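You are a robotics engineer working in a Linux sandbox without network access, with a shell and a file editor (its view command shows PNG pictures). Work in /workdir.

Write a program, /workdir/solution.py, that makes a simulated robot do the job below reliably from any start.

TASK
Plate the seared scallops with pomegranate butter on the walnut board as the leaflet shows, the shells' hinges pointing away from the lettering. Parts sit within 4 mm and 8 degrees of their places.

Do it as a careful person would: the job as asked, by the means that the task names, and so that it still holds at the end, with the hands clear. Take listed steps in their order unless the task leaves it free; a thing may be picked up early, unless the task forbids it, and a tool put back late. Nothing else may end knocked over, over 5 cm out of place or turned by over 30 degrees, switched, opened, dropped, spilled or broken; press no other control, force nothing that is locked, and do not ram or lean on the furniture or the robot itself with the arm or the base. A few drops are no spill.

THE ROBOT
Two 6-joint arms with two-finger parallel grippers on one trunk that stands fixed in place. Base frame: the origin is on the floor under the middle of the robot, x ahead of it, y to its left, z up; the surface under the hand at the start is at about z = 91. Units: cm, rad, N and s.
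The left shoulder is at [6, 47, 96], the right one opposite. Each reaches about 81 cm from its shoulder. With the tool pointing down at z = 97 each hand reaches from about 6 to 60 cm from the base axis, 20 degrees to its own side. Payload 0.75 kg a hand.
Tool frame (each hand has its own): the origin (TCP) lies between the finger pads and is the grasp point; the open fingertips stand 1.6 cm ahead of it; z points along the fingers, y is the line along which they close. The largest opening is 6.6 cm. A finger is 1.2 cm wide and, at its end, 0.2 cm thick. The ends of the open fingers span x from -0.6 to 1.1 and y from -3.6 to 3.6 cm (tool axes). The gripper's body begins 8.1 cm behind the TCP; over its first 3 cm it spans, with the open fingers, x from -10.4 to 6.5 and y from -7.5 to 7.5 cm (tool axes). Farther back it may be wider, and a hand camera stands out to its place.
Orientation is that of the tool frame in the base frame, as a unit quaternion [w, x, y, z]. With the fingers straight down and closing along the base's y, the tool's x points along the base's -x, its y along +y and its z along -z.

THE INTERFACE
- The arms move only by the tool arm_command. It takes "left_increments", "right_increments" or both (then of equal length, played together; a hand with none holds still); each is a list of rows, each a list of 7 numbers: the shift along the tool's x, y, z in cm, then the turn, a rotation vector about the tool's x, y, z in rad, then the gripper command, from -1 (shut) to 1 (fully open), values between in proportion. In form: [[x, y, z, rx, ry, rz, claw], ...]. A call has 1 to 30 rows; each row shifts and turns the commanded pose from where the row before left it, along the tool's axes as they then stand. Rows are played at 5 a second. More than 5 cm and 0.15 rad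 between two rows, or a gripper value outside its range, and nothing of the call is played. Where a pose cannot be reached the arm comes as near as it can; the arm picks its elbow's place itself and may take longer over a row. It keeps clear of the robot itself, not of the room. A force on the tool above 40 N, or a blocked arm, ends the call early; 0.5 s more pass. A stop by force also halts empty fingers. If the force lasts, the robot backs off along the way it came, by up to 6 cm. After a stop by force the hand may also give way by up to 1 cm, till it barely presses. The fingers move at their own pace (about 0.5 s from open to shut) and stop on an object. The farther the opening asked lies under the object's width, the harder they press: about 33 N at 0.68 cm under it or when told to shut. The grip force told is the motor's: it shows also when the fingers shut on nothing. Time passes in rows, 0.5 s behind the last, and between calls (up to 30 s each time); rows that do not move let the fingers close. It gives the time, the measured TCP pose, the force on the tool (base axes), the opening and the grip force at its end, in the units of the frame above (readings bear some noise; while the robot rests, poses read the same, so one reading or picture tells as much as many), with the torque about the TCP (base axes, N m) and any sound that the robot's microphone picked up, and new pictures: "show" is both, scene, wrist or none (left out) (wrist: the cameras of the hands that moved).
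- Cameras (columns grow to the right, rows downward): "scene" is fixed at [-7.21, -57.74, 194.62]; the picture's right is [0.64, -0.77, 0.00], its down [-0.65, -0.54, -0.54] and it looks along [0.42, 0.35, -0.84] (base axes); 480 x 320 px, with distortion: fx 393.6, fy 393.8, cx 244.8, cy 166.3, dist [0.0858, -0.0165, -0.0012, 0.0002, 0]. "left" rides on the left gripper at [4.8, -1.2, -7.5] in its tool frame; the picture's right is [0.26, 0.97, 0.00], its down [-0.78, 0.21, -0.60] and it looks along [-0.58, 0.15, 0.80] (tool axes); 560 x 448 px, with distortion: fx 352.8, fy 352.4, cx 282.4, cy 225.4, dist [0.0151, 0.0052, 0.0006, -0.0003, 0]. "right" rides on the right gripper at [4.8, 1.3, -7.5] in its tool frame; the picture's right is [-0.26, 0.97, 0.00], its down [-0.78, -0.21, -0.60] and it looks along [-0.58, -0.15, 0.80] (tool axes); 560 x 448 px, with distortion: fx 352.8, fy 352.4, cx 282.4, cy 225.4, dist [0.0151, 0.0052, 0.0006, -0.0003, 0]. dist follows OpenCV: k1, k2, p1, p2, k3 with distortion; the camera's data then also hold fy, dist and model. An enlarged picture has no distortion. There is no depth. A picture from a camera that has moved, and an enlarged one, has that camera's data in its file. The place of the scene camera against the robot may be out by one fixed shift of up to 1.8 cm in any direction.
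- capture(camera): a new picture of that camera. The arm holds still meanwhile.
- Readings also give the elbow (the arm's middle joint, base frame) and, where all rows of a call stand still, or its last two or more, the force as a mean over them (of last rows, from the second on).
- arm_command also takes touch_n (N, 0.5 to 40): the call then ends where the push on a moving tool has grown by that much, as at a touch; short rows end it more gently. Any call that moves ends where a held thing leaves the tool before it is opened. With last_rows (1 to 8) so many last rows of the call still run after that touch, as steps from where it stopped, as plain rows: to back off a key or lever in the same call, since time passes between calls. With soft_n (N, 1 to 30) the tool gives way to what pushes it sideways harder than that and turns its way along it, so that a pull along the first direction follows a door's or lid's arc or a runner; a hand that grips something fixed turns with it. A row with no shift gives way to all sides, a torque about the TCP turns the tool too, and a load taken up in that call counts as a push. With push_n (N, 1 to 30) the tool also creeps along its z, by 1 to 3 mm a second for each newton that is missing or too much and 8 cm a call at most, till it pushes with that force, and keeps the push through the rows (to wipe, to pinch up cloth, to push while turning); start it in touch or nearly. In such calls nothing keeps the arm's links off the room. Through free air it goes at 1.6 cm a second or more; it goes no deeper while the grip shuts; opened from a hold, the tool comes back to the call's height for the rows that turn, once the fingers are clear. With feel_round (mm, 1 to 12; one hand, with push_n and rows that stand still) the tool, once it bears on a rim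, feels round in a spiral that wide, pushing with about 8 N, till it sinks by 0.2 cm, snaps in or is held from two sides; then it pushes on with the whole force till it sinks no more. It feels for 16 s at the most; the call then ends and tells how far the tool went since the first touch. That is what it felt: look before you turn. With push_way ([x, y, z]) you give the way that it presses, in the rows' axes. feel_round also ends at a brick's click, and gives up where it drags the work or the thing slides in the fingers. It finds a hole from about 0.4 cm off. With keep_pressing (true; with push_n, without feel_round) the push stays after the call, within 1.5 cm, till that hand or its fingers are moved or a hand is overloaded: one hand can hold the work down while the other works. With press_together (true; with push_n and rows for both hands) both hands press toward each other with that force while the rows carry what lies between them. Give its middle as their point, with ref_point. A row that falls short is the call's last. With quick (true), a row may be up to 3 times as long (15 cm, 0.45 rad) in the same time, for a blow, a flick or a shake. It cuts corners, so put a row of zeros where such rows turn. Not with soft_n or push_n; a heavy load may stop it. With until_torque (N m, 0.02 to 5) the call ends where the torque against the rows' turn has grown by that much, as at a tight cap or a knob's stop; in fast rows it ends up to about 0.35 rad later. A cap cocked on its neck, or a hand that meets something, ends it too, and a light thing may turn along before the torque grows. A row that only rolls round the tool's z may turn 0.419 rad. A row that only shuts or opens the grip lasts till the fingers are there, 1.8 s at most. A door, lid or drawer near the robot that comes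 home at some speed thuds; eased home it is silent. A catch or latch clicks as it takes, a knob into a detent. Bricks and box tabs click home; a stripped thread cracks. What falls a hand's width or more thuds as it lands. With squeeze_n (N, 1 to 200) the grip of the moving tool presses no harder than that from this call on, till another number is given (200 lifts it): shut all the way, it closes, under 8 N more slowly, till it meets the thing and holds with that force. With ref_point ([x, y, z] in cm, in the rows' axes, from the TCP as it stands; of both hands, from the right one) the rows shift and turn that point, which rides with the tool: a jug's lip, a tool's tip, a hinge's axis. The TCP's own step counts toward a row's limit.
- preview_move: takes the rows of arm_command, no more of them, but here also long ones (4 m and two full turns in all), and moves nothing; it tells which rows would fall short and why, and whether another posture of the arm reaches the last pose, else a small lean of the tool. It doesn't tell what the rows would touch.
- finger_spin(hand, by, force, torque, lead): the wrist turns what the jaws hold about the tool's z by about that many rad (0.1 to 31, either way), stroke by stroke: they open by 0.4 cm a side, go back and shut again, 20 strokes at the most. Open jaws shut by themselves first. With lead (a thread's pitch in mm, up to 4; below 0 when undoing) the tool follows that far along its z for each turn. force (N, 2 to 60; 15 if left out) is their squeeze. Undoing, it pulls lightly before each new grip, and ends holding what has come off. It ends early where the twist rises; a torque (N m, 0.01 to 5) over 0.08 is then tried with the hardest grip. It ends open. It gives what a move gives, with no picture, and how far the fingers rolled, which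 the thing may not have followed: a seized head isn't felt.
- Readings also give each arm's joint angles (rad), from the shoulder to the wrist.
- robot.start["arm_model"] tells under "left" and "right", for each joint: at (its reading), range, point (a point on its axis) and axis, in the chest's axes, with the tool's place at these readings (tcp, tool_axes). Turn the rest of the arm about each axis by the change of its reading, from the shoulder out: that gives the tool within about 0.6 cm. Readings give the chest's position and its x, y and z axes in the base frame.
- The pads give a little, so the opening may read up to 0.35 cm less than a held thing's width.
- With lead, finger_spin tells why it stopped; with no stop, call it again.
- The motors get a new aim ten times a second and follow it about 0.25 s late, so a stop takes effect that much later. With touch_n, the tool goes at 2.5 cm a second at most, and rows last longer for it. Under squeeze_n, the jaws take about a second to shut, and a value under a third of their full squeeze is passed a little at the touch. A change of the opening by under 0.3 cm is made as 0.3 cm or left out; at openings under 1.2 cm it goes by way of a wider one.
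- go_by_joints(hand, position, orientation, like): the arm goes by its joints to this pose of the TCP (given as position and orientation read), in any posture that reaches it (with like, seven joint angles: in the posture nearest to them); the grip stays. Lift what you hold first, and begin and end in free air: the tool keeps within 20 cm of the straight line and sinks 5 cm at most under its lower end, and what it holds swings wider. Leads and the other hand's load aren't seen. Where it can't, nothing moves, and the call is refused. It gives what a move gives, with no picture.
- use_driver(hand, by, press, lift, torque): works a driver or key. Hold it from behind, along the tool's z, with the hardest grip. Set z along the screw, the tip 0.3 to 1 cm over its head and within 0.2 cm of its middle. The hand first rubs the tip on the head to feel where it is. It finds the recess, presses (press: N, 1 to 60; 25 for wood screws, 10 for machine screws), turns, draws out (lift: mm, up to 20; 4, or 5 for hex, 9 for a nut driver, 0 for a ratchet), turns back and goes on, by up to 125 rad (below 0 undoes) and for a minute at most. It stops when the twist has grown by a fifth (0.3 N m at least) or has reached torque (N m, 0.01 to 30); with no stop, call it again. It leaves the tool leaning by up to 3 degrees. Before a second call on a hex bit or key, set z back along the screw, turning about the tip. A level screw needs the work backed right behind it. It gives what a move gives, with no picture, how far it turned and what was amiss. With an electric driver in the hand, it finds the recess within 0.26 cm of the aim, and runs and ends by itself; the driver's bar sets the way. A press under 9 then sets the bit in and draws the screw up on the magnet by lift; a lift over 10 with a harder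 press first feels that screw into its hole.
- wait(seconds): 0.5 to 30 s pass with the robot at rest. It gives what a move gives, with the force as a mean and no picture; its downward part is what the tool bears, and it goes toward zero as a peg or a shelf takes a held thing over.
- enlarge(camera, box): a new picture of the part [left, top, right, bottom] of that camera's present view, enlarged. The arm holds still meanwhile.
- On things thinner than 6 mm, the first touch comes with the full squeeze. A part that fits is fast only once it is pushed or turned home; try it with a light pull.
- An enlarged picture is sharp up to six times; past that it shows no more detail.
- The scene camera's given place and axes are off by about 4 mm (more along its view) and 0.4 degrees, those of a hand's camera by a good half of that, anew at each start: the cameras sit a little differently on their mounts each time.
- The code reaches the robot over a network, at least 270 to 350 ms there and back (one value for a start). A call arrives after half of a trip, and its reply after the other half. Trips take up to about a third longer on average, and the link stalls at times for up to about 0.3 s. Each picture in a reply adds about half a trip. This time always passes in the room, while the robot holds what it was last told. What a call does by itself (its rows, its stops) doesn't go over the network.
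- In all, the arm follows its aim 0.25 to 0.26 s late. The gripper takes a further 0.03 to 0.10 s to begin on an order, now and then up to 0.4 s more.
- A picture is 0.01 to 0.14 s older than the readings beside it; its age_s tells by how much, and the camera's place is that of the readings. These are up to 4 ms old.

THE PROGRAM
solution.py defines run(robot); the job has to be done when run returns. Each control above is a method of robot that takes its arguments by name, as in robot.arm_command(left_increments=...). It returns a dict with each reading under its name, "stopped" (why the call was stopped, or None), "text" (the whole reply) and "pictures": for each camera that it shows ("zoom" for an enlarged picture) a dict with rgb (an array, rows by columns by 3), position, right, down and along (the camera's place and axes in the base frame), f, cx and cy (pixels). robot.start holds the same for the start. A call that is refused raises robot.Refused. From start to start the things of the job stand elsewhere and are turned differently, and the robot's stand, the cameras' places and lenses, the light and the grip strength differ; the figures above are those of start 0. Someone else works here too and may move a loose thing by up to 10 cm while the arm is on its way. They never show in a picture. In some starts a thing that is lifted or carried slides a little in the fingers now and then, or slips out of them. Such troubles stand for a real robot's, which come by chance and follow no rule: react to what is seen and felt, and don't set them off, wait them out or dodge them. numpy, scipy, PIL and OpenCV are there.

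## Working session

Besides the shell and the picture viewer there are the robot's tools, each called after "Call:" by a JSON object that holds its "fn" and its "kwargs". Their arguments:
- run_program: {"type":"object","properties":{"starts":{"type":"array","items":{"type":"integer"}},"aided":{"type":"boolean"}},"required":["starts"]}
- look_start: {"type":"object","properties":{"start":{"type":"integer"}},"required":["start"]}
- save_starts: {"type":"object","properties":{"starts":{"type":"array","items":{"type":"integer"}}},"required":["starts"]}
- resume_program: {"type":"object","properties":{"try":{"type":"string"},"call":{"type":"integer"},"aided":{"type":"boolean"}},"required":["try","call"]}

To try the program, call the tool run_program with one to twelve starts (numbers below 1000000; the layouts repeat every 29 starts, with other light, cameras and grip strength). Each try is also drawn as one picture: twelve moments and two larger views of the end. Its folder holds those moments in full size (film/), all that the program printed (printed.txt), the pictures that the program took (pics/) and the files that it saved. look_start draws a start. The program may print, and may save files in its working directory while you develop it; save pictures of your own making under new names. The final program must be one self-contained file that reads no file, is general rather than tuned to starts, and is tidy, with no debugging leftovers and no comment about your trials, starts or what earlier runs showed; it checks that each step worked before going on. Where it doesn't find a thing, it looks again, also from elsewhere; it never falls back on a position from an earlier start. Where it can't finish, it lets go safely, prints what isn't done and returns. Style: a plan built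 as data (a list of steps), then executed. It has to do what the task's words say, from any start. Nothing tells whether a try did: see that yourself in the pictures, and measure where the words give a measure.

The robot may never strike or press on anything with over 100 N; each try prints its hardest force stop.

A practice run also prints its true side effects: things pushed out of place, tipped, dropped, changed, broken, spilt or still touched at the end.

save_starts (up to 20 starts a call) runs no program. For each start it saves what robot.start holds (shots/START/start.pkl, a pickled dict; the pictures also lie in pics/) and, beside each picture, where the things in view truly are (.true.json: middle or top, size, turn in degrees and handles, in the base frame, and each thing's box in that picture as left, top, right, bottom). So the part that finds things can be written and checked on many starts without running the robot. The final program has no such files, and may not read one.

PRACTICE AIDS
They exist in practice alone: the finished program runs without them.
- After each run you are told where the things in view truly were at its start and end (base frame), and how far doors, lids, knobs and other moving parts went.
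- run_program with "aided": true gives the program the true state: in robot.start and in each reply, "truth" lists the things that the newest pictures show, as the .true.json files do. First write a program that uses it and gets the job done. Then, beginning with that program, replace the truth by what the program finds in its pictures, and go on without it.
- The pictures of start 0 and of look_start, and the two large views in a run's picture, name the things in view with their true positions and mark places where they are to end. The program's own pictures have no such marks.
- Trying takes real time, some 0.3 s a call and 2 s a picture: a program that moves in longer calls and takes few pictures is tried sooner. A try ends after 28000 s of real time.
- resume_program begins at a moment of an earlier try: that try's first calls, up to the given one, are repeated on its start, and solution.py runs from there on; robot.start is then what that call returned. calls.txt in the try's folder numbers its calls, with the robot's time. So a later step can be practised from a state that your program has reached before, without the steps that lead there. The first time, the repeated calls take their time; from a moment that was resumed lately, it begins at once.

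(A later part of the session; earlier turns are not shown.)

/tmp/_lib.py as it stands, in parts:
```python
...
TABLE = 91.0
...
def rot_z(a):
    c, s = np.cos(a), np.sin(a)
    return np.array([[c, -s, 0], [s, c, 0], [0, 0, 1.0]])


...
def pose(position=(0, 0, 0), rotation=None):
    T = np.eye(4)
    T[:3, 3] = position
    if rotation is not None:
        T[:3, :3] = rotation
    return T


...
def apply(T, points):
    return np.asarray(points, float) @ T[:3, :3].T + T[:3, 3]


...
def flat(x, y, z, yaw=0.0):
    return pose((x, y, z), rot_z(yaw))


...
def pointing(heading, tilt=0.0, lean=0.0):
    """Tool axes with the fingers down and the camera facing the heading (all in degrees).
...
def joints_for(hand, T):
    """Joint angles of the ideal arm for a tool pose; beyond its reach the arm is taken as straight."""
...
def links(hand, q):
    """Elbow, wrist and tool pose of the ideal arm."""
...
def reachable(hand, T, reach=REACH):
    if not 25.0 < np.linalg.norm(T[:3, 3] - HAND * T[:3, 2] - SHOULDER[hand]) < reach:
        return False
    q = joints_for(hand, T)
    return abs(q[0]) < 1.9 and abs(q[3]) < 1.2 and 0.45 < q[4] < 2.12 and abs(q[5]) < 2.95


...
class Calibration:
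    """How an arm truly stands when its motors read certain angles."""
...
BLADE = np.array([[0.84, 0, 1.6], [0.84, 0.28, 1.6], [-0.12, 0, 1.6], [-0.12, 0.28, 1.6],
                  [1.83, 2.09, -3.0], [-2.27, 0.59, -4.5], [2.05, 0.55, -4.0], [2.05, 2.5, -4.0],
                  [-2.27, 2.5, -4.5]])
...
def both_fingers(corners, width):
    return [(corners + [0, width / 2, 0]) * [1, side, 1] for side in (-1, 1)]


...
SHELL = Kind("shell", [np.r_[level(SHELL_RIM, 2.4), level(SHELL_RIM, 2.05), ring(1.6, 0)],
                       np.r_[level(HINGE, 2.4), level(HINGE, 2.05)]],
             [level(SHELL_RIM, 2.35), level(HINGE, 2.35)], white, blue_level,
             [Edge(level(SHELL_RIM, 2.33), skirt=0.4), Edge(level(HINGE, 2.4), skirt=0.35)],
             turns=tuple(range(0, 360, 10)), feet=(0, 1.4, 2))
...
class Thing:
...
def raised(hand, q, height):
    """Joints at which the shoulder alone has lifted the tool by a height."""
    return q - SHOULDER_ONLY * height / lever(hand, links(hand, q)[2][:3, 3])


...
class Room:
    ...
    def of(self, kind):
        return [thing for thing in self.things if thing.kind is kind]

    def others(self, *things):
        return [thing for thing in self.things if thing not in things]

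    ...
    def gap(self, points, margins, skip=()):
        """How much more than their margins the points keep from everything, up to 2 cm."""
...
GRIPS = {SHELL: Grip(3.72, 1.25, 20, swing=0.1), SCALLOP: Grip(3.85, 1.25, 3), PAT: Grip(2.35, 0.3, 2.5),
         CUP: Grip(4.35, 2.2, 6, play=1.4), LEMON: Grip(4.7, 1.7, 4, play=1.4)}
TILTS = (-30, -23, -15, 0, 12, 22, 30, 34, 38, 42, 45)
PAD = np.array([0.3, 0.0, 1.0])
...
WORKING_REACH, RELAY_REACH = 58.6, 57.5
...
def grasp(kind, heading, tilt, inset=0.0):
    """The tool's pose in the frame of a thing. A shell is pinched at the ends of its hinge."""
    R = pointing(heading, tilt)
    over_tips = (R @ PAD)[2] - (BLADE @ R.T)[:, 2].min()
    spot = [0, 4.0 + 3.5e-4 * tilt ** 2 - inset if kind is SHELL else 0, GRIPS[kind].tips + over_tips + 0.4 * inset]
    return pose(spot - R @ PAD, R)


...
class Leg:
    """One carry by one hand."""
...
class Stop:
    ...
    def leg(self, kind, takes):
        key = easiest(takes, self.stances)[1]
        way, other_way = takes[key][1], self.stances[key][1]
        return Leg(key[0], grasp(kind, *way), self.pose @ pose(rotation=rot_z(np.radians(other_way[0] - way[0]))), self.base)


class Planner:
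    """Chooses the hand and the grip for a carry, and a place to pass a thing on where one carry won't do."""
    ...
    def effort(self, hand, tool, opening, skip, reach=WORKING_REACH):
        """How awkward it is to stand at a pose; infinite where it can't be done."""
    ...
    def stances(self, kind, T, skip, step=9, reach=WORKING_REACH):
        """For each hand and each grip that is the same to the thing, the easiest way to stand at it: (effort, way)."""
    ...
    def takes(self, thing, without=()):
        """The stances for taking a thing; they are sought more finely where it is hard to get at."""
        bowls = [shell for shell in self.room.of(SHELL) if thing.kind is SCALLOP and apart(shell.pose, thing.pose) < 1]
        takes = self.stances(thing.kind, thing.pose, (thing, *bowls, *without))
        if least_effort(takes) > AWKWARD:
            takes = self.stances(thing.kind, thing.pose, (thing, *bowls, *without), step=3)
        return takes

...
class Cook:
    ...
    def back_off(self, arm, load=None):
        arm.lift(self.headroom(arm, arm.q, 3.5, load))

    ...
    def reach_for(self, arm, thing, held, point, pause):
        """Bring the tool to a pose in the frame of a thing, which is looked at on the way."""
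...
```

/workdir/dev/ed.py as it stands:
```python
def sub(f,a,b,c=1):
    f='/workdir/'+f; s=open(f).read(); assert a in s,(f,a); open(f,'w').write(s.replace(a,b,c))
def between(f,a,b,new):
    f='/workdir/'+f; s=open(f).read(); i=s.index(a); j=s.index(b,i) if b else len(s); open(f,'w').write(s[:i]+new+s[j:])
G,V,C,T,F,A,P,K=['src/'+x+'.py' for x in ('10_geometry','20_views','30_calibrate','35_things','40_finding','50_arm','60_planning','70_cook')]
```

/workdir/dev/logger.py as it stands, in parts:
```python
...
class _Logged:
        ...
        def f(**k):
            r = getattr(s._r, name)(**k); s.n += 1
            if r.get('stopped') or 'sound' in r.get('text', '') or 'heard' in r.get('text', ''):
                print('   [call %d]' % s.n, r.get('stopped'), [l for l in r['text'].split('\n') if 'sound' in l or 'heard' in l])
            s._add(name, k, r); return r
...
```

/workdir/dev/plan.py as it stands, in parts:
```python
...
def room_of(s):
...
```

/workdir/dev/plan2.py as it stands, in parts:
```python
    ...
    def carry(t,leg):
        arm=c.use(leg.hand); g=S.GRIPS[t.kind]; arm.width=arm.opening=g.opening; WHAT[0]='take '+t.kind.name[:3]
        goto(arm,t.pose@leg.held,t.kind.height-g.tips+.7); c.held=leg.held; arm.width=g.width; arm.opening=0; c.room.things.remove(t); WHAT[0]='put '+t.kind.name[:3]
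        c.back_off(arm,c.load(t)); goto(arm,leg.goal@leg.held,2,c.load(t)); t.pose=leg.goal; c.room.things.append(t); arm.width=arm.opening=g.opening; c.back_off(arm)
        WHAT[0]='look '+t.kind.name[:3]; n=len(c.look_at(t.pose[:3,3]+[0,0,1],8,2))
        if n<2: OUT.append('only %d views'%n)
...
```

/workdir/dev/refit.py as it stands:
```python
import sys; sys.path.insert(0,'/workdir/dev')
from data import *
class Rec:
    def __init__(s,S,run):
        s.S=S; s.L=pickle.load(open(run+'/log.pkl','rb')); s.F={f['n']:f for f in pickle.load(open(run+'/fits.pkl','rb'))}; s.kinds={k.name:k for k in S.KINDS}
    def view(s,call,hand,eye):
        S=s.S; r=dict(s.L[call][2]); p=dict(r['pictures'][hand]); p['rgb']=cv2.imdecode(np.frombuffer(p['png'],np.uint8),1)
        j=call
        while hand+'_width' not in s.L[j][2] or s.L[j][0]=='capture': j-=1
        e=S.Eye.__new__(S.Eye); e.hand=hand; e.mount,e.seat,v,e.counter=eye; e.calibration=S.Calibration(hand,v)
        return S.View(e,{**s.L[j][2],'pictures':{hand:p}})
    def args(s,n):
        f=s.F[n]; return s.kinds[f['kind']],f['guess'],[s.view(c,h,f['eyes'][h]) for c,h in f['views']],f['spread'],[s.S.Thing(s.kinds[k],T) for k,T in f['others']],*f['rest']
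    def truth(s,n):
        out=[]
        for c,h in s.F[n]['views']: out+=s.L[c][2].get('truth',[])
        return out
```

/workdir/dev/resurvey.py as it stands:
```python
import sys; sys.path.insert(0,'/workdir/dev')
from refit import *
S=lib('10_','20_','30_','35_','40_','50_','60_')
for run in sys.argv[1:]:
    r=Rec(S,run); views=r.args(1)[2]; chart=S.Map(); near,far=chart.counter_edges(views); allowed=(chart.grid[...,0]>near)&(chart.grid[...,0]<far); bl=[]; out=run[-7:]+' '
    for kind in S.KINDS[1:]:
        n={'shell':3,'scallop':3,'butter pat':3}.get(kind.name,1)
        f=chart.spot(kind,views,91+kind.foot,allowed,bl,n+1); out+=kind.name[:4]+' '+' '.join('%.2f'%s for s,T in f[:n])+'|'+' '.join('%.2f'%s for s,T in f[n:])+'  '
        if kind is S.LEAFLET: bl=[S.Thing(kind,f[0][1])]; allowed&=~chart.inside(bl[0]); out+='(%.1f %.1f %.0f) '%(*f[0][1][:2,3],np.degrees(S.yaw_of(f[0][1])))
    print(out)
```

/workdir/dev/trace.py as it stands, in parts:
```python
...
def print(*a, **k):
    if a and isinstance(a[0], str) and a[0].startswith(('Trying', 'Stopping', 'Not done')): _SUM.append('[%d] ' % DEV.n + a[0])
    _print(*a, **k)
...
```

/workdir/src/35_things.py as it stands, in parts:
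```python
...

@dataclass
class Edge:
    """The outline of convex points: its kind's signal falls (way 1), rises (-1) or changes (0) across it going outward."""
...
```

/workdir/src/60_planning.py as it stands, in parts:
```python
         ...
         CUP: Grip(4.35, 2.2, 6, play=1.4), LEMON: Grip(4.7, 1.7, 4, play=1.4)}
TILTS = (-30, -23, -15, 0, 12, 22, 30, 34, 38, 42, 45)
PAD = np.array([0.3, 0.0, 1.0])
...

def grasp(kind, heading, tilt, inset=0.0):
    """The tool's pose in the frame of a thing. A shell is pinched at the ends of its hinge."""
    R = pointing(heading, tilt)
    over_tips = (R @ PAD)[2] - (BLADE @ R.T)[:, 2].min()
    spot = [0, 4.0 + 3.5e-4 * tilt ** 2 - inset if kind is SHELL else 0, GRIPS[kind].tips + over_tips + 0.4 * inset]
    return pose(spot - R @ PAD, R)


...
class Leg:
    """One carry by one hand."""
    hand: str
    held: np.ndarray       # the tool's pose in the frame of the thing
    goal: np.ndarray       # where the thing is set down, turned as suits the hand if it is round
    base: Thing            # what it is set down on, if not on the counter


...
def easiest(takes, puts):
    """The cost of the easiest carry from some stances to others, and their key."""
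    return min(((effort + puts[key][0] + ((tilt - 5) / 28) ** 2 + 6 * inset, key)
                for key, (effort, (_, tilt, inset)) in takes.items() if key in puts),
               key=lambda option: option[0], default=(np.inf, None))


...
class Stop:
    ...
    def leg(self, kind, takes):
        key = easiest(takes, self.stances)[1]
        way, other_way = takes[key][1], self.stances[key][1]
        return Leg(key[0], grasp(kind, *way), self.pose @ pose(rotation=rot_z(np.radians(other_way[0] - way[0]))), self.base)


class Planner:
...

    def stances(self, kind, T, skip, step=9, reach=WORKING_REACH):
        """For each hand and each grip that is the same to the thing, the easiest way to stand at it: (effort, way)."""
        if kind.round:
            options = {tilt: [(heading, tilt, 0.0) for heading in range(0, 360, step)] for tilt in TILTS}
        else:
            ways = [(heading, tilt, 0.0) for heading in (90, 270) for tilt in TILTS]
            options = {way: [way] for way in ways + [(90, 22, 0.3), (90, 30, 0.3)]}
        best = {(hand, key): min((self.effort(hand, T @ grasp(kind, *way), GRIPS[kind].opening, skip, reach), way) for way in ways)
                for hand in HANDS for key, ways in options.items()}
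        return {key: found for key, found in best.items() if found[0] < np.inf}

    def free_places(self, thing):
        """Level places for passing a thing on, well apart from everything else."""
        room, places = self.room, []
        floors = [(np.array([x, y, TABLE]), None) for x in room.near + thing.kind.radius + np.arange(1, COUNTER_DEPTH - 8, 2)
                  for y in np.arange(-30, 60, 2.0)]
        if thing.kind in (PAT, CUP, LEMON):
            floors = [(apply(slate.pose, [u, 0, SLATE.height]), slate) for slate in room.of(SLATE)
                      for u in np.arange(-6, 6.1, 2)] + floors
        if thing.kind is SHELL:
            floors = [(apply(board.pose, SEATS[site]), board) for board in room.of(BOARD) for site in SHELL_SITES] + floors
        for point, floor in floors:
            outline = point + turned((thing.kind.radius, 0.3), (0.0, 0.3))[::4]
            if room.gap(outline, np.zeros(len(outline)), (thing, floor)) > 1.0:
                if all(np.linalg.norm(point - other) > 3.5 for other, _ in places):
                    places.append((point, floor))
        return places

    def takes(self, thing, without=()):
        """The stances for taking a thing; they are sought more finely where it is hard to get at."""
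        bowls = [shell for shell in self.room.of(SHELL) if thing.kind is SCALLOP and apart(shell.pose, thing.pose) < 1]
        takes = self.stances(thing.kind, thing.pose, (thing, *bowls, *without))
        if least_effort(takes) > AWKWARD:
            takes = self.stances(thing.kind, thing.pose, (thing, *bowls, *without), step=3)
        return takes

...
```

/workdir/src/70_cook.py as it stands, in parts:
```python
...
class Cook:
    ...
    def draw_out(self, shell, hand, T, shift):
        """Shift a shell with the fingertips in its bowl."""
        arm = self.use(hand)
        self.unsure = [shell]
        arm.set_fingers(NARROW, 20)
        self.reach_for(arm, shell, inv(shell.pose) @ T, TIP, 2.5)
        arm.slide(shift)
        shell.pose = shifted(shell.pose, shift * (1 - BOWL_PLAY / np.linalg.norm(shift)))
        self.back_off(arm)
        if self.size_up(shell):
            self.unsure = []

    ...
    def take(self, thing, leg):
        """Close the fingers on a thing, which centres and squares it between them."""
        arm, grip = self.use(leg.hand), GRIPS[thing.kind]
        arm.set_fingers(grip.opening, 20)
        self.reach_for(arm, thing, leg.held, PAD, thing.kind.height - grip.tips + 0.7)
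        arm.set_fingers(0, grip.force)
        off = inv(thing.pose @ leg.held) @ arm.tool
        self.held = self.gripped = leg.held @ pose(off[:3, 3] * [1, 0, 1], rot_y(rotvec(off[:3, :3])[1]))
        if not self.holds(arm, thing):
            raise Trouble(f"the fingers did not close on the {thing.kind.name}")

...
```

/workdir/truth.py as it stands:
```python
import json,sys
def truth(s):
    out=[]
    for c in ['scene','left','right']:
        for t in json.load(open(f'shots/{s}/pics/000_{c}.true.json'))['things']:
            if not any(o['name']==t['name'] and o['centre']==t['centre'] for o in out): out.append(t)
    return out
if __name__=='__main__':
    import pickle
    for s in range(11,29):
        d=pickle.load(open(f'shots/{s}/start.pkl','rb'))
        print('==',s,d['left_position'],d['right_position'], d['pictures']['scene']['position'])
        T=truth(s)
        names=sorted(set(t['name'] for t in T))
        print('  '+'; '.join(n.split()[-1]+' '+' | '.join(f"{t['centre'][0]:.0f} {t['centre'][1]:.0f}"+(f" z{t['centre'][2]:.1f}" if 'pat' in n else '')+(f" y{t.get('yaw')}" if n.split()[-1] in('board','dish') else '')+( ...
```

Call:
{"fn": "run_program", "kwargs": {"starts": [61,65,69,31]}}

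```text
start 61: the program ran to its end; ended at 866 s after 277 calls; force stops 0; side effects: none; picture: runs/021_start61/film.png
truly, at the start (base frame, cm): walnut serving board middle [48.0, 6.9, 92.0], turned -90.0 degrees; shell dish middle [46.7, 36.2, 92.2], turned -100.0 degrees; seared king scallop middle [33.0, 20.2, 92.7], turned -86.0 degrees; pomegranate butter pat middle [36.4, -11.1, 92.3], turned -165.0 degrees; shell dish middle [32.2, 31.9, 92.2], turned 15.0 degrees; seared king scallop middle [33.6, 13.1, 92.7], turned -16.0 degrees; pomegranate butter pat middle [29.2, -10.1, 91.6], turned 161.0 degrees; seared king scallop middle [34.1, 5.9, 92.7], turned 54.0 degrees; pomegranate butter pat middle [51.8, -25.9, 91.6], turned 92.0 degrees; pomegranate jelly cup middle [48.9, -17.1, 92.8], turned 144.0 degrees; lemon half middle [41.5, -21.6, 92.5], turned -85.0 degrees; butter slate middle [35.5, -9.3, 91.3], turned -90.0 degrees; steel resting tray middle [33.6, 13.1, 91.4], turned -86.0 degrees; leaflet middle [45.4, -50.0, 104.3], turned -90.0 degrees; measuring jug middle [67.5, -26.0, 98.2], turned 20.0 degrees; pomegranate middle [65.0, -39.5, 95.4], turned -90.0 degrees
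truly, at the end (base frame, cm): walnut serving board middle [48.0, 6.9, 92.0], turned -90.0 degrees; shell dish middle [48.9, 3.9, 93.6], turned -90.0 degrees; seared king scallop middle [48.5, 3.9, 94.8], turned -96.0 degrees; pomegranate butter pat middle [36.4, -11.1, 92.3], turned -165.0 degrees; shell dish middle [49.0, 21.3, 93.6], turned -90.0 degrees; seared king scallop middle [48.6, 12.4, 94.8], turned -8.0 degrees; pomegranate butter pat middle [48.8, 21.3, 96.7], turned -164.0 degrees; shell dish middle [48.9, 12.5, 93.6], turned -91.0 degrees; seared king scallop middle [48.8, 21.1, 94.8], turned 71.0 degrees; pomegranate butter pat middle [51.8, -25.9, 91.6], turned 92.0 degrees; pomegranate jelly cup middle [48.9, -17.1, 92.8], turned 144.0 degrees; lemon half middle [41.5, -21.6, 92.5], turned -85.0 degrees; leaflet middle [45.4, -50.0, 104.3], turned -90.0 degrees; butter slate middle [35.5, -9.3, 91.3], turned -90.0 degrees; steel resting tray middle [33.6, 13.1, 91.4], turned -86.0 degrees
truly, parts that move: salt mill head turns from 0 (shut) to 360 (open) degrees: 0 at the start, 0 to 0 on the way, 0 at the end; pepper mill head turns from 0 (shut) to 360 (open) degrees: -0 at the start, -0 to -0 on the way, -0 at the end; steel roll-top box lid turns from 0 (shut) to 78 (open) degrees: -0 at the start, -0 to -0 on the way, -0 at the end

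    fit65 inspect butter pat at [49.23 21.06 96.1 ] d [ 0.6  0.1 -0. ] r [-4.2 -1.2  0. ] tilt 4.3 share 0.84 n 154 like 1.00
    fit66 inspect butter pat at [49.22 21.11 96.1 ] d [ 0.1 -0.2  0. ] r [-0.  0. -0.] tilt 0.0 share 0.81 n 154 like 1.00
    fit67 inspect shell at [49.16 21.12 92.42] d [-0.1  0.4  0.2] r [0.3 0.9 0.1] tilt 0.9 share 0.99 n 202 like 0.91
    fit68 inspect shell at [49.19 21.11 92.4 ] d [-0.  0.  0.] r [0.  0.  0.1] tilt 0.0 share 0.99 n 201 like 0.91
    fit69 inspect scallop at [49.27 20.89 93.47] d [ 0.2  0.2 -0.3] r [-0.1  0.6 -0. ] tilt 0.6 share 0.82 n 67 like 0.75
    fit70 inspect scallop at [49.29 20.9  93.5 ] d [-0.   0.1 -0. ] r [-0.  0. -0.] tilt 0.0 share 0.84 n 70 like 0.75
[255] seen shell 1 shell [-0.5  0.2  0. ] tilt 0.0 yaw 0.4
[255] seen shell 1 scallop [1.6 1.3 0. ] tilt 0.0 
[255] seen shell 1 butter pat [-0.5  0.6  0. ] tilt 0.0 
Trying again: no hand can take the butter pat.
Trying again: no hand can take the butter pat.
Trying again: no hand can take the butter pat.
Trying again: no hand can take the butter pat.
Trying again: no hand can take the butter pat.
Trying again: no hand can take the butter pat.
Trying again: no hand can take the butter pat.
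Trying again: no hand can take the butter pat.
Trying again: no hand can take the butter pat.
Trying again: no hand can take the butter pat.
Stopping: the butter pat does not get to its place.
Not done: the butter pat at the place of shell 2.
Not done: the butter pat at the place of shell 3.
Not done: the jelly cup at the place of jelly cup.
Not done: the lemon half at the place of lemon half.
=== END






























SUMMARY
[255] Trying again: no hand can take the butter pat.
[257] Trying again: no hand can take the butter pat.
[259] Trying again: no hand can take the butter pat.
[261] Trying again: no hand can take the butter pat.
[263] Trying again: no hand can take the butter pat.
[265] Trying again: no hand can take the butter pat.
[267] Trying again: no hand can take the butter pat.
[269] Trying again: no hand can take the butter pat.
[271] Trying again: no hand can take the butter pat.
[273] Trying again: no hand can take the butter pat.
[273] Stopping: the butter pat does not get to its place.
[276] Not done: the butter pat at the place of shell 2.
[276] Not done: the butter pat at the place of shell 3.
[276] Not done: the jelly cup at the place of jelly cup.
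[276] Not done: the lemon half at the place of lemon half.
real s 549 calls 277

start 65: the program ran to its end; ended at 1374 s after 500 calls; force stops 0; side effects: none; picture: runs/021_start65/film.png
truly, at the start (base frame, cm): walnut serving board middle [44.0, 10.9, 92.0], turned -89.0 degrees; shell dish middle [45.8, 36.0, 92.2], turned -77.0 degrees; seared king scallop middle [30.8, 26.6, 92.7], turned -86.0 degrees; pomegranate butter pat middle [29.0, 3.7, 92.3], turned -169.0 degrees; shell dish middle [34.5, 37.0, 92.2], turned -84.0 degrees; seared king scallop middle [31.3, 19.4, 92.7], turned -16.0 degrees; pomegranate butter pat middle [25.0, -10.1, 91.6], turned 175.0 degrees; shell dish middle [35.0, 51.6, 92.2], turned -132.0 degrees; seared king scallop middle [31.8, 12.2, 92.7], turned 54.0 degrees; pomegranate butter pat middle [48.0, -19.6, 91.6], turned 15.0 degrees; pomegranate jelly cup middle [40.1, -12.0, 92.8], turned -90.0 degrees; lemon half middle [28.6, -18.3, 92.5], turned -31.0 degrees; butter slate middle [30.5, -4.3, 91.3], turned -90.0 degrees; steel resting tray middle [31.3, 19.4, 91.4], turned -86.0 degrees; leaflet middle [36.3, -44.8, 104.3], turned -91.0 degrees; measuring jug middle [62.5, -21.0, 98.2], turned 20.0 degrees
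truly, at the end (base frame, cm): walnut serving board middle [44.0, 10.9, 92.0], turned -89.0 degrees; shell dish middle [44.9, 7.9, 93.6], turned -89.0 degrees; seared king scallop middle [44.5, 16.4, 94.8], turned -85.0 degrees; pomegranate butter pat middle [44.2, 25.2, 96.7], turned -131.0 degrees; shell dish middle [44.6, 25.2, 93.6], turned -89.0 degrees; seared king scallop middle [44.3, 25.1, 94.8], turned 2.0 degrees; pomegranate butter pat middle [44.5, 7.7, 96.7], turned 159.0 degrees; shell dish middle [44.8, 16.5, 93.6], turned -90.0 degrees; seared king scallop middle [44.7, 7.8, 94.8], turned 65.0 degrees; pomegranate butter pat middle [44.5, 16.5, 96.7], turned 151.0 degrees; pomegranate jelly cup middle [46.3, 0.3, 94.2], turned -62.0 degrees; lemon half middle [42.0, -4.7, 93.9], turned 51.0 degrees; leaflet middle [36.3, -44.8, 104.3], turned -91.0 degrees; steel resting tray middle [31.3, 19.4, 91.4], turned -86.0 degrees; butter slate middle [30.5, -4.3, 91.3], turned -90.0 degrees
truly, parts that move: salt mill head turns from 0 (shut) to 360 (open) degrees: 0 at the start, 0 to 0 on the way, 0 at the end; pepper mill head turns from 0 (shut) to 360 (open) degrees: -0 at the start, -0 to -0 on the way, -0 at the end
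4 inspect butter pat at [44.16 16.78 96.1 ] d [ 0.  -0.1  0. ] r [-0. -0.  0.] tilt 0.0 share 0.90 n 154 like 0.99
    fit125 inspect shell at [44.21 16.84 92.44] d [ 0.2 -0.4  0.4] r [-0.7 -0.3 -0.1] tilt 0.7 share 0.99 n 200 like 0.64
    fit126 inspect shell at [44.21 16.86 92.4 ] d [ 0. -0.  0.] r [-0.  -0.   0.1] tilt 0.0 share 0.99 n 199 like 0.65
    fit127 inspect scallop at [44.29 16.67 93.47] d [ 0.6 -0.5 -0.3] r [-0.6 -0.3 -0. ] tilt 0.7 share 0.82 n 118 like 0.86
    fit128 inspect scallop at [44.28 16.69 93.5 ] d [ 0. -0. -0.] r [-0. -0.  0.] tilt 0.0 share 0.86 n 108 like 0.86
[483] seen shell 2 shell [-0.5  0.3  0. ] tilt 0.0 yaw -0.6
[483] seen shell 2 scallop [1.1 1.  0. ] tilt 0.0 
[483] seen shell 2 butter pat [ 0.3 -0.2  0. ] tilt 0.0 
    fit129 inspect butter pat at [44.31  7.97 96.04] d [ 0.7 -0.8 -0.6] r [-3.1 -2.5 -0. ] tilt 4.0 share 0.84 n 154 like 0.99
    fit130 inspect butter pat at [44.26  8.03 96.1 ] d [-0.   0.1 -0. ] r [-0. -0. -0.] tilt 0.0 share 0.87 n 154 like 1.00
    fit131 inspect shell at [44.36  8.22 92.41] d [0.  0.2 0.1] r [0.9 0.5 0.2] tilt 1.0 share 0.99 n 192 like 0.60
    fit132 inspect shell at [44.38  8.2  92.4 ] d [-0.   0.1 -0. ] r [ 0.   0.  -0.1] tilt 0.0 share 0.98 n 191 like 0.60
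    fit133 inspect scallop at [44.33  8.06 93.52] d [-0.  -0.5  0.2] r [-0.3  1.1 -0. ] tilt 1.1 share 0.75 n 85 like 0.93
    fit134 inspect scallop at [44.36  8.07 93.5 ] d [-0.  0.  0.] r [-0. -0.  0.] tilt 0.0 share 0.76 n 91 like 0.94
[487] seen shell 3 shell [-1.1  0.2  0. ] tilt 0.0 yaw 0.4
[487] seen shell 3 scallop [ 0.2 -0.   0. ] tilt 0.0 
[487] seen shell 3 butter pat [ 0.5 -1.   0. ] tilt 0.0 
    fit135 inspect jelly cup at [46.1   0.71 92.3 ] d [ 0.5 -0.  -1. ] r [ 0.4 -0.3  0. ] tilt 0.5 share 0.98 n 236 like 1.00
    fit136 inspect jelly cup at [46.05  0.71 92.4 ] d [-0.3  0.3 -0. ] r [ 0. -0.  0.] tilt 0.0 share 0.98 n 236 like 1.00
[492] seen jelly cup jelly cup [-0.8 -1.1  0. ] tilt 0.0 
    fit137 inspect lemon half at [41.77 -4.37 92.43] d [-0.7  0.1  0.3] r [ 0.1 -0.1 -0. ] tilt 0.1 share 0.99 n 134 like 0.85
    fit138 inspect lemon half at [41.77 -4.38 92.4 ] d [ 0.1 -0.1  0. ] r [ 0. -0. -0.] tilt 0.0 share 0.99 n 134 like 0.86
[497] seen lemon half lemon half [-0.7 -1.   0. ] tilt 0.0 
=== END






























SUMMARY
[158] Trying again: the left arm was stopped: stopped in row 7 (left hand): the held thing left the tool; the commanded pose is now the measured one.
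real s 643 calls 500

start 69: the program ran to its end; ended at 1108 s after 429 calls; force stops 0; side effects: none; picture: runs/021_start69/film.png
truly, at the start (base frame, cm): walnut serving board middle [43.5, 1.5, 92.0], turned -90.0 degrees; shell dish middle [46.6, 27.0, 92.2], turned -76.0 degrees; seared king scallop middle [29.7, 18.3, 92.7], turned -84.0 degrees; pomegranate butter pat middle [44.4, -28.3, 91.6], turned -137.0 degrees; shell dish middle [29.0, 33.6, 92.2], turned 118.0 degrees; seared king scallop middle [30.5, 11.2, 92.7], turned -14.0 degrees; pomegranate butter pat middle [28.9, -3.9, 91.6], turned -11.0 degrees; shell dish middle [43.8, 41.1, 92.2], turned 5.0 degrees; seared king scallop middle [31.3, 4.0, 92.7], turned 56.0 degrees; pomegranate butter pat middle [31.3, -13.2, 92.3], turned -115.0 degrees; pomegranate jelly cup middle [42.9, -22.3, 92.8], turned 14.0 degrees; lemon half middle [28.5, -27.6, 92.5], turned 59.0 degrees; butter slate middle [30.5, -14.3, 91.3], turned -90.0 degrees; measuring jug middle [62.5, -31.0, 98.2], turned 20.0 degrees; steel resting tray middle [30.5, 11.2, 91.4], turned -84.0 degrees; pepper mill head middle [73.9, 32.8, 107.5], turned to -0.0 degrees (shut 0.0, open 360.0)
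truly, at the end (base frame, cm): walnut serving board middle [43.5, 1.5, 92.0], turned -90.0 degrees; shell dish middle [44.3, -1.6, 93.6], turned -89.0 degrees; pomegranate butter pat middle [44.0, -1.5, 96.7], turned -43.0 degrees; shell dish middle [44.4, 7.0, 93.6], turned -88.0 degrees; seared king scallop middle [44.1, 7.1, 94.8], turned -3.0 degrees; seared king scallop middle [44.0, -1.5, 94.8], turned 46.0 degrees; pomegranate butter pat middle [44.1, 7.0, 96.7], turned -97.0 degrees; pomegranate jelly cup middle [45.7, -9.1, 94.2], turned 51.0 degrees; lemon half middle [41.3, -14.1, 93.9], turned 30.0 degrees; leaflet middle [34.6, -54.4, 104.3], turned -93.0 degrees; butter slate middle [30.5, -14.3, 91.3], turned -90.0 degrees
truly, parts that move: pepper mill head turns from 0 (shut) to 360 (open) degrees: -0 at the start, -0 to -0 on the way, -0 at the end; salt mill head turns from 0 (shut) to 360 (open) degrees: 0 at the start, 0 to 0 on the way, 0 at the end; steel roll-top box lid turns from 0 (shut) to 78 (open) degrees: -0 at the start, -0 to -0 on the way, -0 at the end
1 butter pat [1.  0.1 0. ] tilt 0.0 
    fit109 inspect butter pat at [44.48  6.41 96.13] d [0.3 0.2 0.3] r [ 2.1 -0.9  0. ] tilt 2.3 share 0.88 n 154 like 0.99
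    fit110 inspect butter pat at [44.47  6.38 96.1 ] d [-0.  0.  0.] r [ 0. -0. -0.] tilt 0.0 share 0.83 n 154 like 0.99
    fit111 inspect shell at [44.53  6.37 92.42] d [0.1 0.2 0.2] r [-0.1  0.4 -0.1] tilt 0.4 share 0.99 n 221 like 0.46
    fit112 inspect shell at [44.54  6.37 92.4 ] d [0. 0. 0.] r [-0.  0. -0.] tilt 0.0 share 0.99 n 221 like 0.46
    fit113 inspect scallop at [44.5   6.36 93.42] d [-0.2  0.1 -0.8] r [-1.4 -0.5 -0. ] tilt 1.4 share 0.76 n 88 like 0.88
    fit114 inspect scallop at [44.48  6.41 93.5 ] d [-0.  -0.1 -0. ] r [-0.  0. -0.] tilt 0.0 share 0.74 n 86 like 0.89
[411] seen shell 2 shell [0.5 0.9 0. ] tilt 0.0 yaw 2.0
[411] seen shell 2 scallop [0.1 0.3 0. ] tilt 0.0 
[411] seen shell 2 butter pat [0.4 0.2 0. ] tilt 0.0 
    fit115 inspect butter pat at [44.26 -2.18 96.1 ] d [0.2 0.1 0. ] r [-3.2 -1.   0. ] tilt 3.3 share 0.81 n 154 like 0.98
    fit116 inspect butter pat at [44.24 -2.14 96.1 ] d [-0.  -0.1 -0. ] r [-0. -0.  0.] tilt 0.0 share 0.84 n 154 like 0.99
    fit117 inspect shell at [44.27 -2.3  92.43] d [0.2 0.2 0.3] r [-0.1  0.1  0. ] tilt 0.1 share 1.00 n 207 like 0.43
    fit118 inspect shell at [44.28 -2.3  92.4 ] d [ 0.1 -0.   0. ] r [-0.  0.  0.] tilt 0.0 share 1.00 n 207 like 0.43
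    fit119 inspect scallop at [44.26 -2.16 93.51] d [ 0.4 -0.2  0.1] r [-1.1 -0.1 -0. ] tilt 1.1 share 0.81 n 84 like 0.96
    fit120 inspect scallop at [44.25 -2.12 93.5 ] d [-0.  -0.1  0. ] r [-0.  0. -0.] tilt 0.0 share 0.79 n 85 like 0.96
[417] seen shell 3 shell [ 0.1 -0.6  0. ] tilt 0.0 yaw 0.9
[417] seen shell 3 scallop [-1.6 -0.9  0. ] tilt 0.0 
[417] seen shell 3 butter pat [-1.5 -1.1  0. ] tilt 0.0 
    fit121 inspect jelly cup at [45.85 -9.82 92.3 ] d [-0.1 -0.1 -1. ] r [-0.5  0.3  0. ] tilt 0.6 share 0.98 n 236 like 0.99
    fit122 inspect jelly cup at [45.86 -9.81 92.4 ] d [-0.1 -0.1 -0. ] r [-0.  0. -0.] tilt 0.0 share 0.98 n 236 like 0.99
[423] seen jelly cup jelly cup [-0.2  0.1  0. ] tilt 0.0 
    fit123 inspect lemon half at [ 41.41 -14.78  92.49] d [0.6 0.1 0.9] r [ 0.1 -1.2 -0. ] tilt 1.2 share 1.00 n 134 like 0.95
    fit124 inspect lemon half at [ 41.36 -14.78  92.4 ] d [0. 0. 0.] r [ 0. -0. -0.] tilt 0.0 share 1.00 n 134 like 0.95
[427] seen lemon half lemon half [ 0.  -0.1  0. ] tilt 0.0 
=== END






























SUMMARY

real s 536 calls 429

start 31: the program ran to its end; ended at 1195 s after 464 calls; force stops 0; side effects: none; picture: runs/021_start31/film.png
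truly, at the start (base frame, cm): walnut serving board middle [53.4, 11.9, 92.0], turned -87.0 degrees; shell dish middle [53.8, 37.5, 92.2], turned -78.0 degrees; seared king scallop middle [39.7, 25.3, 92.7], turned -96.0 degrees; pomegranate butter pat middle [35.4, 2.1, 91.6], turned 93.0 degrees; shell dish middle [40.1, 42.8, 92.2], turned 162.0 degrees; seared king scallop middle [38.9, 18.2, 92.7], turned -26.0 degrees; pomegranate butter pat middle [52.1, -12.5, 91.6], turned -124.0 degrees; shell dish middle [54.3, 47.7, 92.2], turned 96.0 degrees; seared king scallop middle [38.2, 11.0, 92.7], turned 44.0 degrees; pomegranate butter pat middle [34.7, -4.5, 91.6], turned -87.0 degrees; pomegranate jelly cup middle [53.4, -19.0, 92.8], turned 150.0 degrees; lemon half middle [45.0, -18.8, 92.5], turned 97.0 degrees; butter slate middle [40.5, -4.3, 91.3], turned -90.0 degrees; steel resting tray middle [38.9, 18.2, 91.4], turned -96.0 degrees; leaflet middle [47.3, -45.4, 104.3], turned -90.0 degrees
truly, at the end (base frame, cm): walnut serving board middle [53.4, 11.9, 92.0], turned -87.0 degrees; shell dish middle [54.3, 9.0, 93.6], turned -87.0 degrees; seared king scallop middle [54.0, 9.0, 94.8], turned -111.0 degrees; pomegranate butter pat middle [53.3, 26.4, 96.7], turned 105.0 degrees; shell dish middle [54.0, 17.7, 93.6], turned -88.0 degrees; seared king scallop middle [53.8, 17.5, 94.8], turned -23.0 degrees; pomegranate butter pat middle [54.1, 8.9, 96.7], turned -137.0 degrees; shell dish middle [53.6, 26.3, 93.6], turned -87.0 degrees; seared king scallop middle [53.4, 26.4, 94.8], turned 74.0 degrees; pomegranate butter pat middle [53.8, 17.5, 96.7], turned -66.0 degrees; pomegranate jelly cup middle [56.2, 1.5, 94.2], turned -109.0 degrees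; lemon half middle [52.0, -3.7, 93.9], turned -161.0 degrees; leaflet middle [47.3, -45.4, 104.3], turned -90.0 degrees; steel resting tray middle [38.9, 18.2, 91.4], turned -96.0 degrees
truly, parts that move: salt mill head turns from 0 (shut) to 360 (open) degrees: 0 at the start, 0 to 0 on the way, 0 at the end; steel roll-top box lid turns from 0 (shut) to 78 (open) degrees: -0 at the start, -0 to -0 on the way, -0 at the end; pepper mill head turns from 0 (shut) to 360 (open) degrees: -0 at the start, -0 to -0 on the way, -0 at the end
25 96.03] d [ 0.1 -0.5 -0.7] r [-2.8 -0.8  0. ] tilt 2.9 share 0.84 n 154 like 0.99
    fit110 inspect butter pat at [53.95 17.3  96.1 ] d [-0.1  0.1 -0. ] r [-0. -0.  0.] tilt 0.0 share 0.80 n 154 like 0.98
    fit111 inspect shell at [53.89 17.49 92.38] d [-0.1  0.2 -0.2] r [-0.1  0.5  0. ] tilt 0.5 share 1.00 n 212 like 0.57
    fit112 inspect shell at [53.9  17.49 92.4 ] d [-0.1 -0.  -0. ] r [-0.   0.   0.1] tilt 0.0 share 1.00 n 211 like 0.57
    fit113 inspect scallop at [54.   17.27 93.42] d [ 0.4 -0.2 -0.8] r [-2.5  0.2 -0. ] tilt 2.5 share 0.83 n 78 like 0.94
    fit114 inspect scallop at [54.   17.36 93.5 ] d [-0.  0. -0.] r [-0.  0.  0.] tilt 0.0 share 0.86 n 85 like 0.93
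[448] seen shell 2 shell [-1.2  0.7  0. ] tilt 0.0 yaw -0.6
[448] seen shell 2 scallop [0.2 1.8 0. ] tilt 0.0 
[448] seen shell 2 butter pat [0.7 1.2 0. ] tilt 0.0 
    fit115 inspect butter pat at [54.29  8.63 95.98] d [ 0.9 -0.9 -1.2] r [-2.7 -3.2  0. ] tilt 4.2 share 0.80 n 154 like 0.99
    fit116 inspect butter pat at [54.2   8.67 96.1 ] d [-0.4 -0.  -0. ] r [-0.  0. -0.] tilt 0.0 share 0.85 n 154 like 0.97
    fit117 inspect shell at [54.19  8.74 92.36] d [ 0.2 -0.3 -0.4] r [ 0.   0.1 -0. ] tilt 0.1 share 0.99 n 198 like 0.66
    fit118 inspect shell at [54.19  8.75 92.4 ] d [-0.1  0.  -0. ] r [0. 0. 0.] tilt 0.0 share 0.99 n 197 like 0.66
    fit119 inspect scallop at [54.17  8.71 93.39] d [-0.1 -0.5 -1.1] r [-0.7  0.3 -0. ] tilt 0.8 share 0.76 n 80 like 0.89
    fit120 inspect scallop at [54.17  8.73 93.5 ] d [-0.1 -0.1 -0. ] r [-0.  0.  0.] tilt 0.0 share 0.77 n 81 like 0.87
[454] seen shell 3 shell [-0.9 -0.8  0. ] tilt 0.0 yaw 0.4
[454] seen shell 3 scallop [-0.7 -1.   0. ] tilt 0.0 
[454] seen shell 3 butter pat [-0.1 -0.7  0. ] tilt 0.0 
    fit121 inspect jelly cup at [56.37  1.32 92.25] d [ 0.4  1.  -1.5] r [-0.1 -0.2 -0. ] tilt 0.2 share 1.00 n 236 like 0.72
    fit122 inspect jelly cup at [56.23  1.42 92.4 ] d [-1.3  0.9 -0. ] r [-0. -0. -0.] tilt 0.0 share 1.00 n 236 like 0.76
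[458] seen jelly cup jelly cup [-1.7 -0.1  0. ] tilt 0.0 
    fit123 inspect lemon half at [52.18 -3.94 92.33] d [-0.1 -0.2 -0.7] r [-0.1 -0.1 -0. ] tilt 0.1 share 0.99 n 134 like 0.92
    fit124 inspect lemon half at [52.12 -3.89 92.4 ] d [-0.6  0.4 -0. ] r [-0.  0. -0.] tilt 0.0 share 0.99 n 134 like 0.91
[462] seen lemon half lemon half [-0.7  0.3  0. ] tilt 0.0 
=== END






























SUMMARY
[320] Trying again: the butter pat is not where it was.
real s 548 calls 464
```

```bash
cd /workdir && cat > /tmp/w.py <<'E'
import sys; sys.path.insert(0,'/workdir/dev')
from plan import *
for s in (3,7):
  R=room_of(s); t=R.of(S.PAT)[2]; t.pose=S.flat(*t.pose[:3,3]); hand='right'; op=S.GRIPS[S.PAT].opening
  allt=R.others(t); fixed=R.of(S.RAIL)+R.of(S.LEAFLET)+R.of(S.BOARD)+R.of(S.SLATE)
  for lean in (0,-8,8):
   rows=[]
   for h in range(-180,180,3):
    for tilt in (-34,-30,-26,-22,26,30,34,38,42,45,50,55):
      Rm=S.pointing(h,tilt,lean); over=(Rm@S.PAD)[2]-(np.concatenate(S.both_fingers(S.BLADE,2.3))@Rm.T)[:,2].min()
      tool=t.pose@S.pose([0,0,.3+over]-Rm@S.PAD,Rm); q=S.joints_for(hand,tool)
      if not S.reachable(hand,tool,S.WORKING_REACH): continue
      def g(things,T):
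          R.things=things; f=np.concatenate(S.both_fingers(S.FINGER,op)); e,w,_=S.links(hand,S.joints_for(hand,T)); limbs=np.r_[np.linspace(S.apply(T,[0,0,-13]),w,4),np.linspace(w,e,9)]
          return R.gap(np.r_[S.apply(T,np.r_[f,S.BODY]),limbs],np.r_[0.1*(1.6-f[:,2]),np.full(len(S.BODY),.8),np.full(len(limbs),5.5)])
      ups=[S.links(hand,S.raised(hand,q,H))[2] for H in (0,2,3.6,4.5)]
      a=[g(fixed[:2],T) for T in ups]
      if a[0]>-.5: rows.append((h,tilt,*np.round(a,2).tolist(),round(g(allt,tool),2),round((S.apply(tool,S.BODY)[:,2].min()-91),2)))
   print(s,'lean',lean); 
   for k in (3,5): print('  best by',k,sorted(rows,key=lambda r:-min(r[2],r[k]))[:4])
E
python3 /tmp/w.py | sed 's/np.float64//g'; python3 dev/resurvey.py runs/021_start61 | cut -c1-50; grep -m30 'survey' runs/021_start61/printed.txt | grep 'rail\|pat' | cut -c1-80
```

```text
3 lean 0
  best by 3 [(-54, 55, 0.55, 0.71, 0.43, 0.26, (-2.18), (1.14)), (-51, 55, 0.81, 0.5, 0.22, 0.05, (-1.73), (1.14)), (-48, 55, 0.6, 0.3, 0.02, -0.15, (-1.29), (1.14)), (123, -34, 0.24, 0.46, 0.31, 0.22, (-0.26), (2.59))]
  best by 5 [(-54, 55, 0.55, 0.71, 0.43, 0.26, (-2.18), (1.14)), (123, -34, 0.24, 0.46, 0.31, 0.22, (-0.26), (2.59)), (-57, 55, 0.09, 0.92, 0.65, 0.48, (-2.45), (1.14)), (-51, 55, 0.81, 0.5, 0.22, 0.05, (-1.73), (1.14))]
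3 lean -8
  best by 3 [(-45, 55, 1.14, 1.21, 1.19, 1.01, (-1.33), (0.99)), (-42, 55, 1.1, 1.15, 0.99, 0.88, (-1.44), (0.99)), (-48, 55, 0.73, 1.16, 1.28, 1.14, (-1.34), (0.99)), (-39, 55, 0.88, 0.72, 0.55, 0.45, (-1.95), (0.99))]
  best by 5 [(-45, 55, 1.14, 1.21, 1.19, 1.01, (-1.33), (0.99)), (-42, 55, 1.1, 1.15, 0.99, 0.88, (-1.44), (0.99)), (-48, 55, 0.73, 1.16, 1.28, 1.14, (-1.34), (0.99)), (-39, 55, 0.88, 0.72, 0.55, 0.45, (-1.95), (0.99))]
3 lean 8
  best by 3 [(-63, 55, 0.43, 0.5, 0.24, 0.17, (-2.29), (0.99)), (-60, 55, 0.49, 0.2, -0.07, 0.08, (-2.21), (0.99)), (-66, 55, 0.04, 0.4, 0.55, 0.39, (-2.29), (0.99)), (-57, 55, 0.19, -0.1, -0.37, -0.01, (-2.33), (0.99))]
  best by 5 [(-63, 55, 0.43, 0.5, 0.24, 0.17, (-2.29), (0.99)), (-60, 55, 0.49, 0.2, -0.07, 0.08, (-2.21), (0.99)), (-66, 55, 0.04, 0.4, 0.55, 0.39, (-2.29), (0.99)), (-57, 55, 0.19, -0.1, -0.37, -0.01, (-2.33), (0.99))]
7 lean 0
  best by 3 [(-42, 55, 1.03, 0.96, 0.77, 0.57, (-2.37), (1.14)), (-39, 55, 1.09, 0.91, 0.58, 0.38, (-2.41), (1.14)), (-45, 55, 0.78, 0.91, 0.89, 0.77, (-2.47), (1.14)), (-36, 55, 0.65, 0.49, 0.33, 0.2, (-2.34), (1.14))]
  best by 5 [(-45, 55, 0.78, 0.91, 0.89, 0.77, (-2.47), (1.14)), (-42, 55, 1.03, 0.96, 0.77, 0.57, (-2.37), (1.14)), (-39, 55, 1.09, 0.91, 0.58, 0.38, (-2.41), (1.14)), (-48, 55, 0.3, 0.86, 0.84, 0.84, (-2.32), (1.14))]
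7 lean -8
  best by 3 [(-36, 55, 1.16, 1.09, 1.06, 1.06, (-2.38), (0.99)), (-39, 55, 1.1, 1.03, 1.0, 1.0, (-2.35), (0.99)), (-36, 50, 1.02, 1.05, 0.85, 0.72, (-1.84), (1.83)), (-33, 55, 1.18, 0.99, 0.8, 0.68, (-2.02), (0.99))]
  best by 5 [(-36, 55, 1.16, 1.09, 1.06, 1.06, (-2.38), (0.99)), (-39, 55, 1.1, 1.03, 1.0, 1.0, (-2.35), (0.99)), (-36, 50, 1.02, 1.05, 0.85, 0.72, (-1.84), (1.83)), (-33, 55, 1.18, 0.99, 0.8, 0.68, (-2.02), (0.99))]
7 lean 8
  best by 3 [(-54, 55, 0.6, 0.76, 0.45, 0.27, (-2.07), (0.99)), (-51, 55, 0.81, 0.48, 0.17, -0.02, (-2.45), (0.99)), (-48, 55, 0.53, 0.2, -0.11, -0.3, (-2.24), (0.99)), (-57, 55, 0.14, 0.74, 0.75, 0.56, (-2.16), (0.99))]
  best by 5 [(-54, 55, 0.6, 0.76, 0.45, 0.27, (-2.07), (0.99)), (-57, 55, 0.14, 0.74, 0.75, 0.56, (-2.16), (0.99)), (-60, 55, 0.04, 0.35, 0.69, 0.75, (-1.88), (0.99)), (-51, 55, 0.81, 0.48, 0.17, -0.02, (-2.45), (0.99))]
start61 leaf 1.34|1.11  (36.2 -29.0 0) boar 1.15|0
    fit1 survey rail at [ 56.49 -29.    91.  ] d [-3.1 -0.  -0. ] r [-0.  -0.  -
    fit16 survey butter pat at [ 36.71 -11.25  91.71] d [-0.9  1.5  3.6] r [-1.9
    fit17 survey butter pat at [ 36.67 -11.22  91.7 ] d [ 0.1 -0.1  0. ] r [-0. 
    fit18 survey butter pat at [ 29.53 -10.22  91.  ] d [ 1.3 -2.2 -3.5] r [-3.3
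    fit19 survey butter pat at [ 29.52 -10.18  91.  ] d [ 0.  -0.1 -0. ] r [-0. 
    fit20 survey butter pat at [ 52.01 -26.07  91.02] d [ 4.1 -2.7 -3.3] r [-2.1
    fit21 survey butter pat at [ 52.   -26.05  91.  ] d [ 0.2 -0.1  0. ] r [-0. 
```

```bash
cd /workdir/dev && python3 - <<'E'
from ed import *
sub(P,"30, 34, 38, 42, 45)","30, 34, 38, 42, 46, 50)")
between(P,"def grasp(","@dataclass\nclass Leg",'''def grasp(kind, heading, tilt, inset=0.0, lean=0.0):
    """The tool's pose in the frame of a thing. A shell is pinched at the ends of its hinge."""
    R, grip = pointing(heading, tilt, lean), GRIPS[kind]
    over_tips = (R @ PAD)[2] - (BLADE @ R.T)[:, 2].min() + grip.width / 2 * abs(R[2, 1])
    spot = [0, 4.0 + 3.5e-4 * tilt ** 2 - inset if kind is SHELL else 0, grip.tips + over_tips + 0.4 * inset]
    return pose(spot - R @ PAD, R)


''')
sub(P,'''    held: np.ndarray       # the tool's pose in the frame of the thing
''','''    taken: np.ndarray      # the tool's pose in the frame of the thing, before the fingers close
    held: np.ndarray       # the same when they have squared it
''')
sub(P,"for key, (effort, (_, tilt, inset)) in takes.items()","for key, (effort, (_, tilt, inset, _)) in takes.items()")
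sub(P,'''        return Leg(key[0], grasp(kind, *way), self.pose @ pose(rotation=rot_z(np.radians(other_way[0] - way[0]))), self.base)''',
'''        turn = pose(rotation=rot_z(np.radians(other_way[0] - way[0])))
        return Leg(key[0], grasp(kind, *way), grasp(kind, *way[:3]), self.pose @ turn, self.base)''')
between(P,"    def stances(self","    def free_places",'''    def stances(self, kind, T, skip, step=9, leans=(0,), reach=WORKING_REACH):
        """For each hand and each grip that is the same to the thing, the easiest way to stand at it: (effort, way)."""
        if kind.round:
            options = {tilt: list(itertools.product(range(0, 360, step), [tilt], [0.0], leans)) for tilt in TILTS}
        else:
            ways = [*itertools.product((90, 270), TILTS, [0.0], [0]), *itertools.product([90], (22, 30), [0.3], [0])]
            options = {way: [way] for way in ways}
        best = {(hand, key): min((self.effort(hand, T @ grasp(kind, *way), GRIPS[kind].opening, skip, reach) + abs(way[3]) / 8, way)
                                 for way in ways) for hand in HANDS for key, ways in options.items()}
        return {key: found for key, found in best.items() if found[0] < np.inf}

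''')
sub(P,"(thing, *bowls, *without), step=3)","(thing, *bowls, *without), step=4, leans=(-8, 0, 8))")
sub(K,"self.reach_for(arm, thing, leg.held, PAD","self.reach_for(arm, thing, leg.taken, PAD")
sub(K,'''            self.back_off(arm)
        self.upset = False''','''            if arm.tool[2, 3] < TABLE + 12:
                self.back_off(arm)
        self.upset = False''')
sub('dev/plan2.py',"t.pose@leg.held,t.kind","t.pose@leg.taken,t.kind")
E
cd /workdir; cat > /tmp/w.py <<'E'
import sys; sys.path.insert(0,'/workdir/dev')
from plan import *
eyes={h:types.SimpleNamespace(calibration=S.Calibration(h)) for h in S.HANDS}
for s in map(int,sys.argv[1:]):
  R=room_of(s); P=S.Planner(R,eyes); rail,leaf=R.of(S.RAIL)[0],R.of(S.LEAFLET)[0]; keep=[rail,leaf]+R.of(S.BOARD)+R.of(S.SLATE); out='%d rail %.0f leaf %.0f,%.0f '%(s,rail.pose[0,3],*leaf.pose[:2,3])
  for k in (S.PAT,S.CUP):
    for dx,dy in ((2,2),(8,2),(16,2)):
      t=S.Thing(k,S.flat(rail.pose[0,3]-k.radius-dx,leaf.pose[1,3]+k.radius+dy,91)); R.things=keep+[t]; t0=time.time(); tk=P.takes(t)
      out+=' %s%d:'%(k.name[0],dx)+('%.1f%s'%min(tk.values()) if tk else 'NONE').replace(' ','').replace(',0.0','')
  print(out,flush=True)
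E
python3 /tmp/w.py 3 7 11 > /tmp/p1.txt & python3 /tmp/w.py 2 20 0 > /tmp/p2.txt; wait; cat /tmp/p1.txt /tmp/p2.txt; time python3 dev/plan.py 3 | sed 's/.*sc:[^ ]* //'
```

```text
3 rail 56 leaf 36,-29  b2:6.2(320,50,-8) b8:0.7(90,-30,0) b16:0.5(72,-30,0) j2:3.6(306,50,0) j8:0.3(90,-30,0) j16:0.1(72,-30,0)
7 rail 51 leaf 27,-24  b2:5.4(320,50,-8) b8:0.6(90,-30,0) b16:0.5(81,-30,0) j2:2.7(306,50,0) j8:0.3(99,-30,0) j16:0.1(99,-30,0)
11 rail 51 leaf 26,-33  b2:4.4(315,46,0) b8:0.7(90,-30,0) b16:0.5(72,-30,0) j2:1.5(315,50,0) j8:0.2(99,-30,0) j16:0.2(90,-30,0)
2 rail 61 leaf 38,-24  b2:5.8(320,50,-8) b8:3.1(108,-30,0) b16:0.6(90,-30,0) j2:2.4(324,50,-8) j8:0.9(126,-30,0) j16:0.2(99,-30,0)
20 rail 51 leaf 26,-19  b2:5.3(320,50,-8) b8:0.8(108,-30,0) b16:0.5(297,46,0) j2:3.2(306,50,0) j8:0.5(108,-30,0) j16:0.0(297,46,0)
0 rail 56 leaf 33,-29  b2:8.5(320,50,-8) b8:0.7(90,-30,0) b16:0.5(72,-30,0) j2:2.2(316,50,-8) j8:0.3(90,-30,0) j16:0.1(81,-30,0)
bu:l[54h-65t38>41h-36t38] bu:l[56h-64t22>51h-45t22] bu:ASIDE jelly cup r[51h53t12>49h54t12] to [36. -7. 92.] ASIDE lemon half r[51h77t-14>44h45t-14] to [ 30. -22.  91.] r[49h-48t50>52h54t50] je:r[42h54t29>54h53t29] le:r[35h45t12>54h45t12]
real	1m29.558s
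user	1m29.175s
sys	0m0.021s
```

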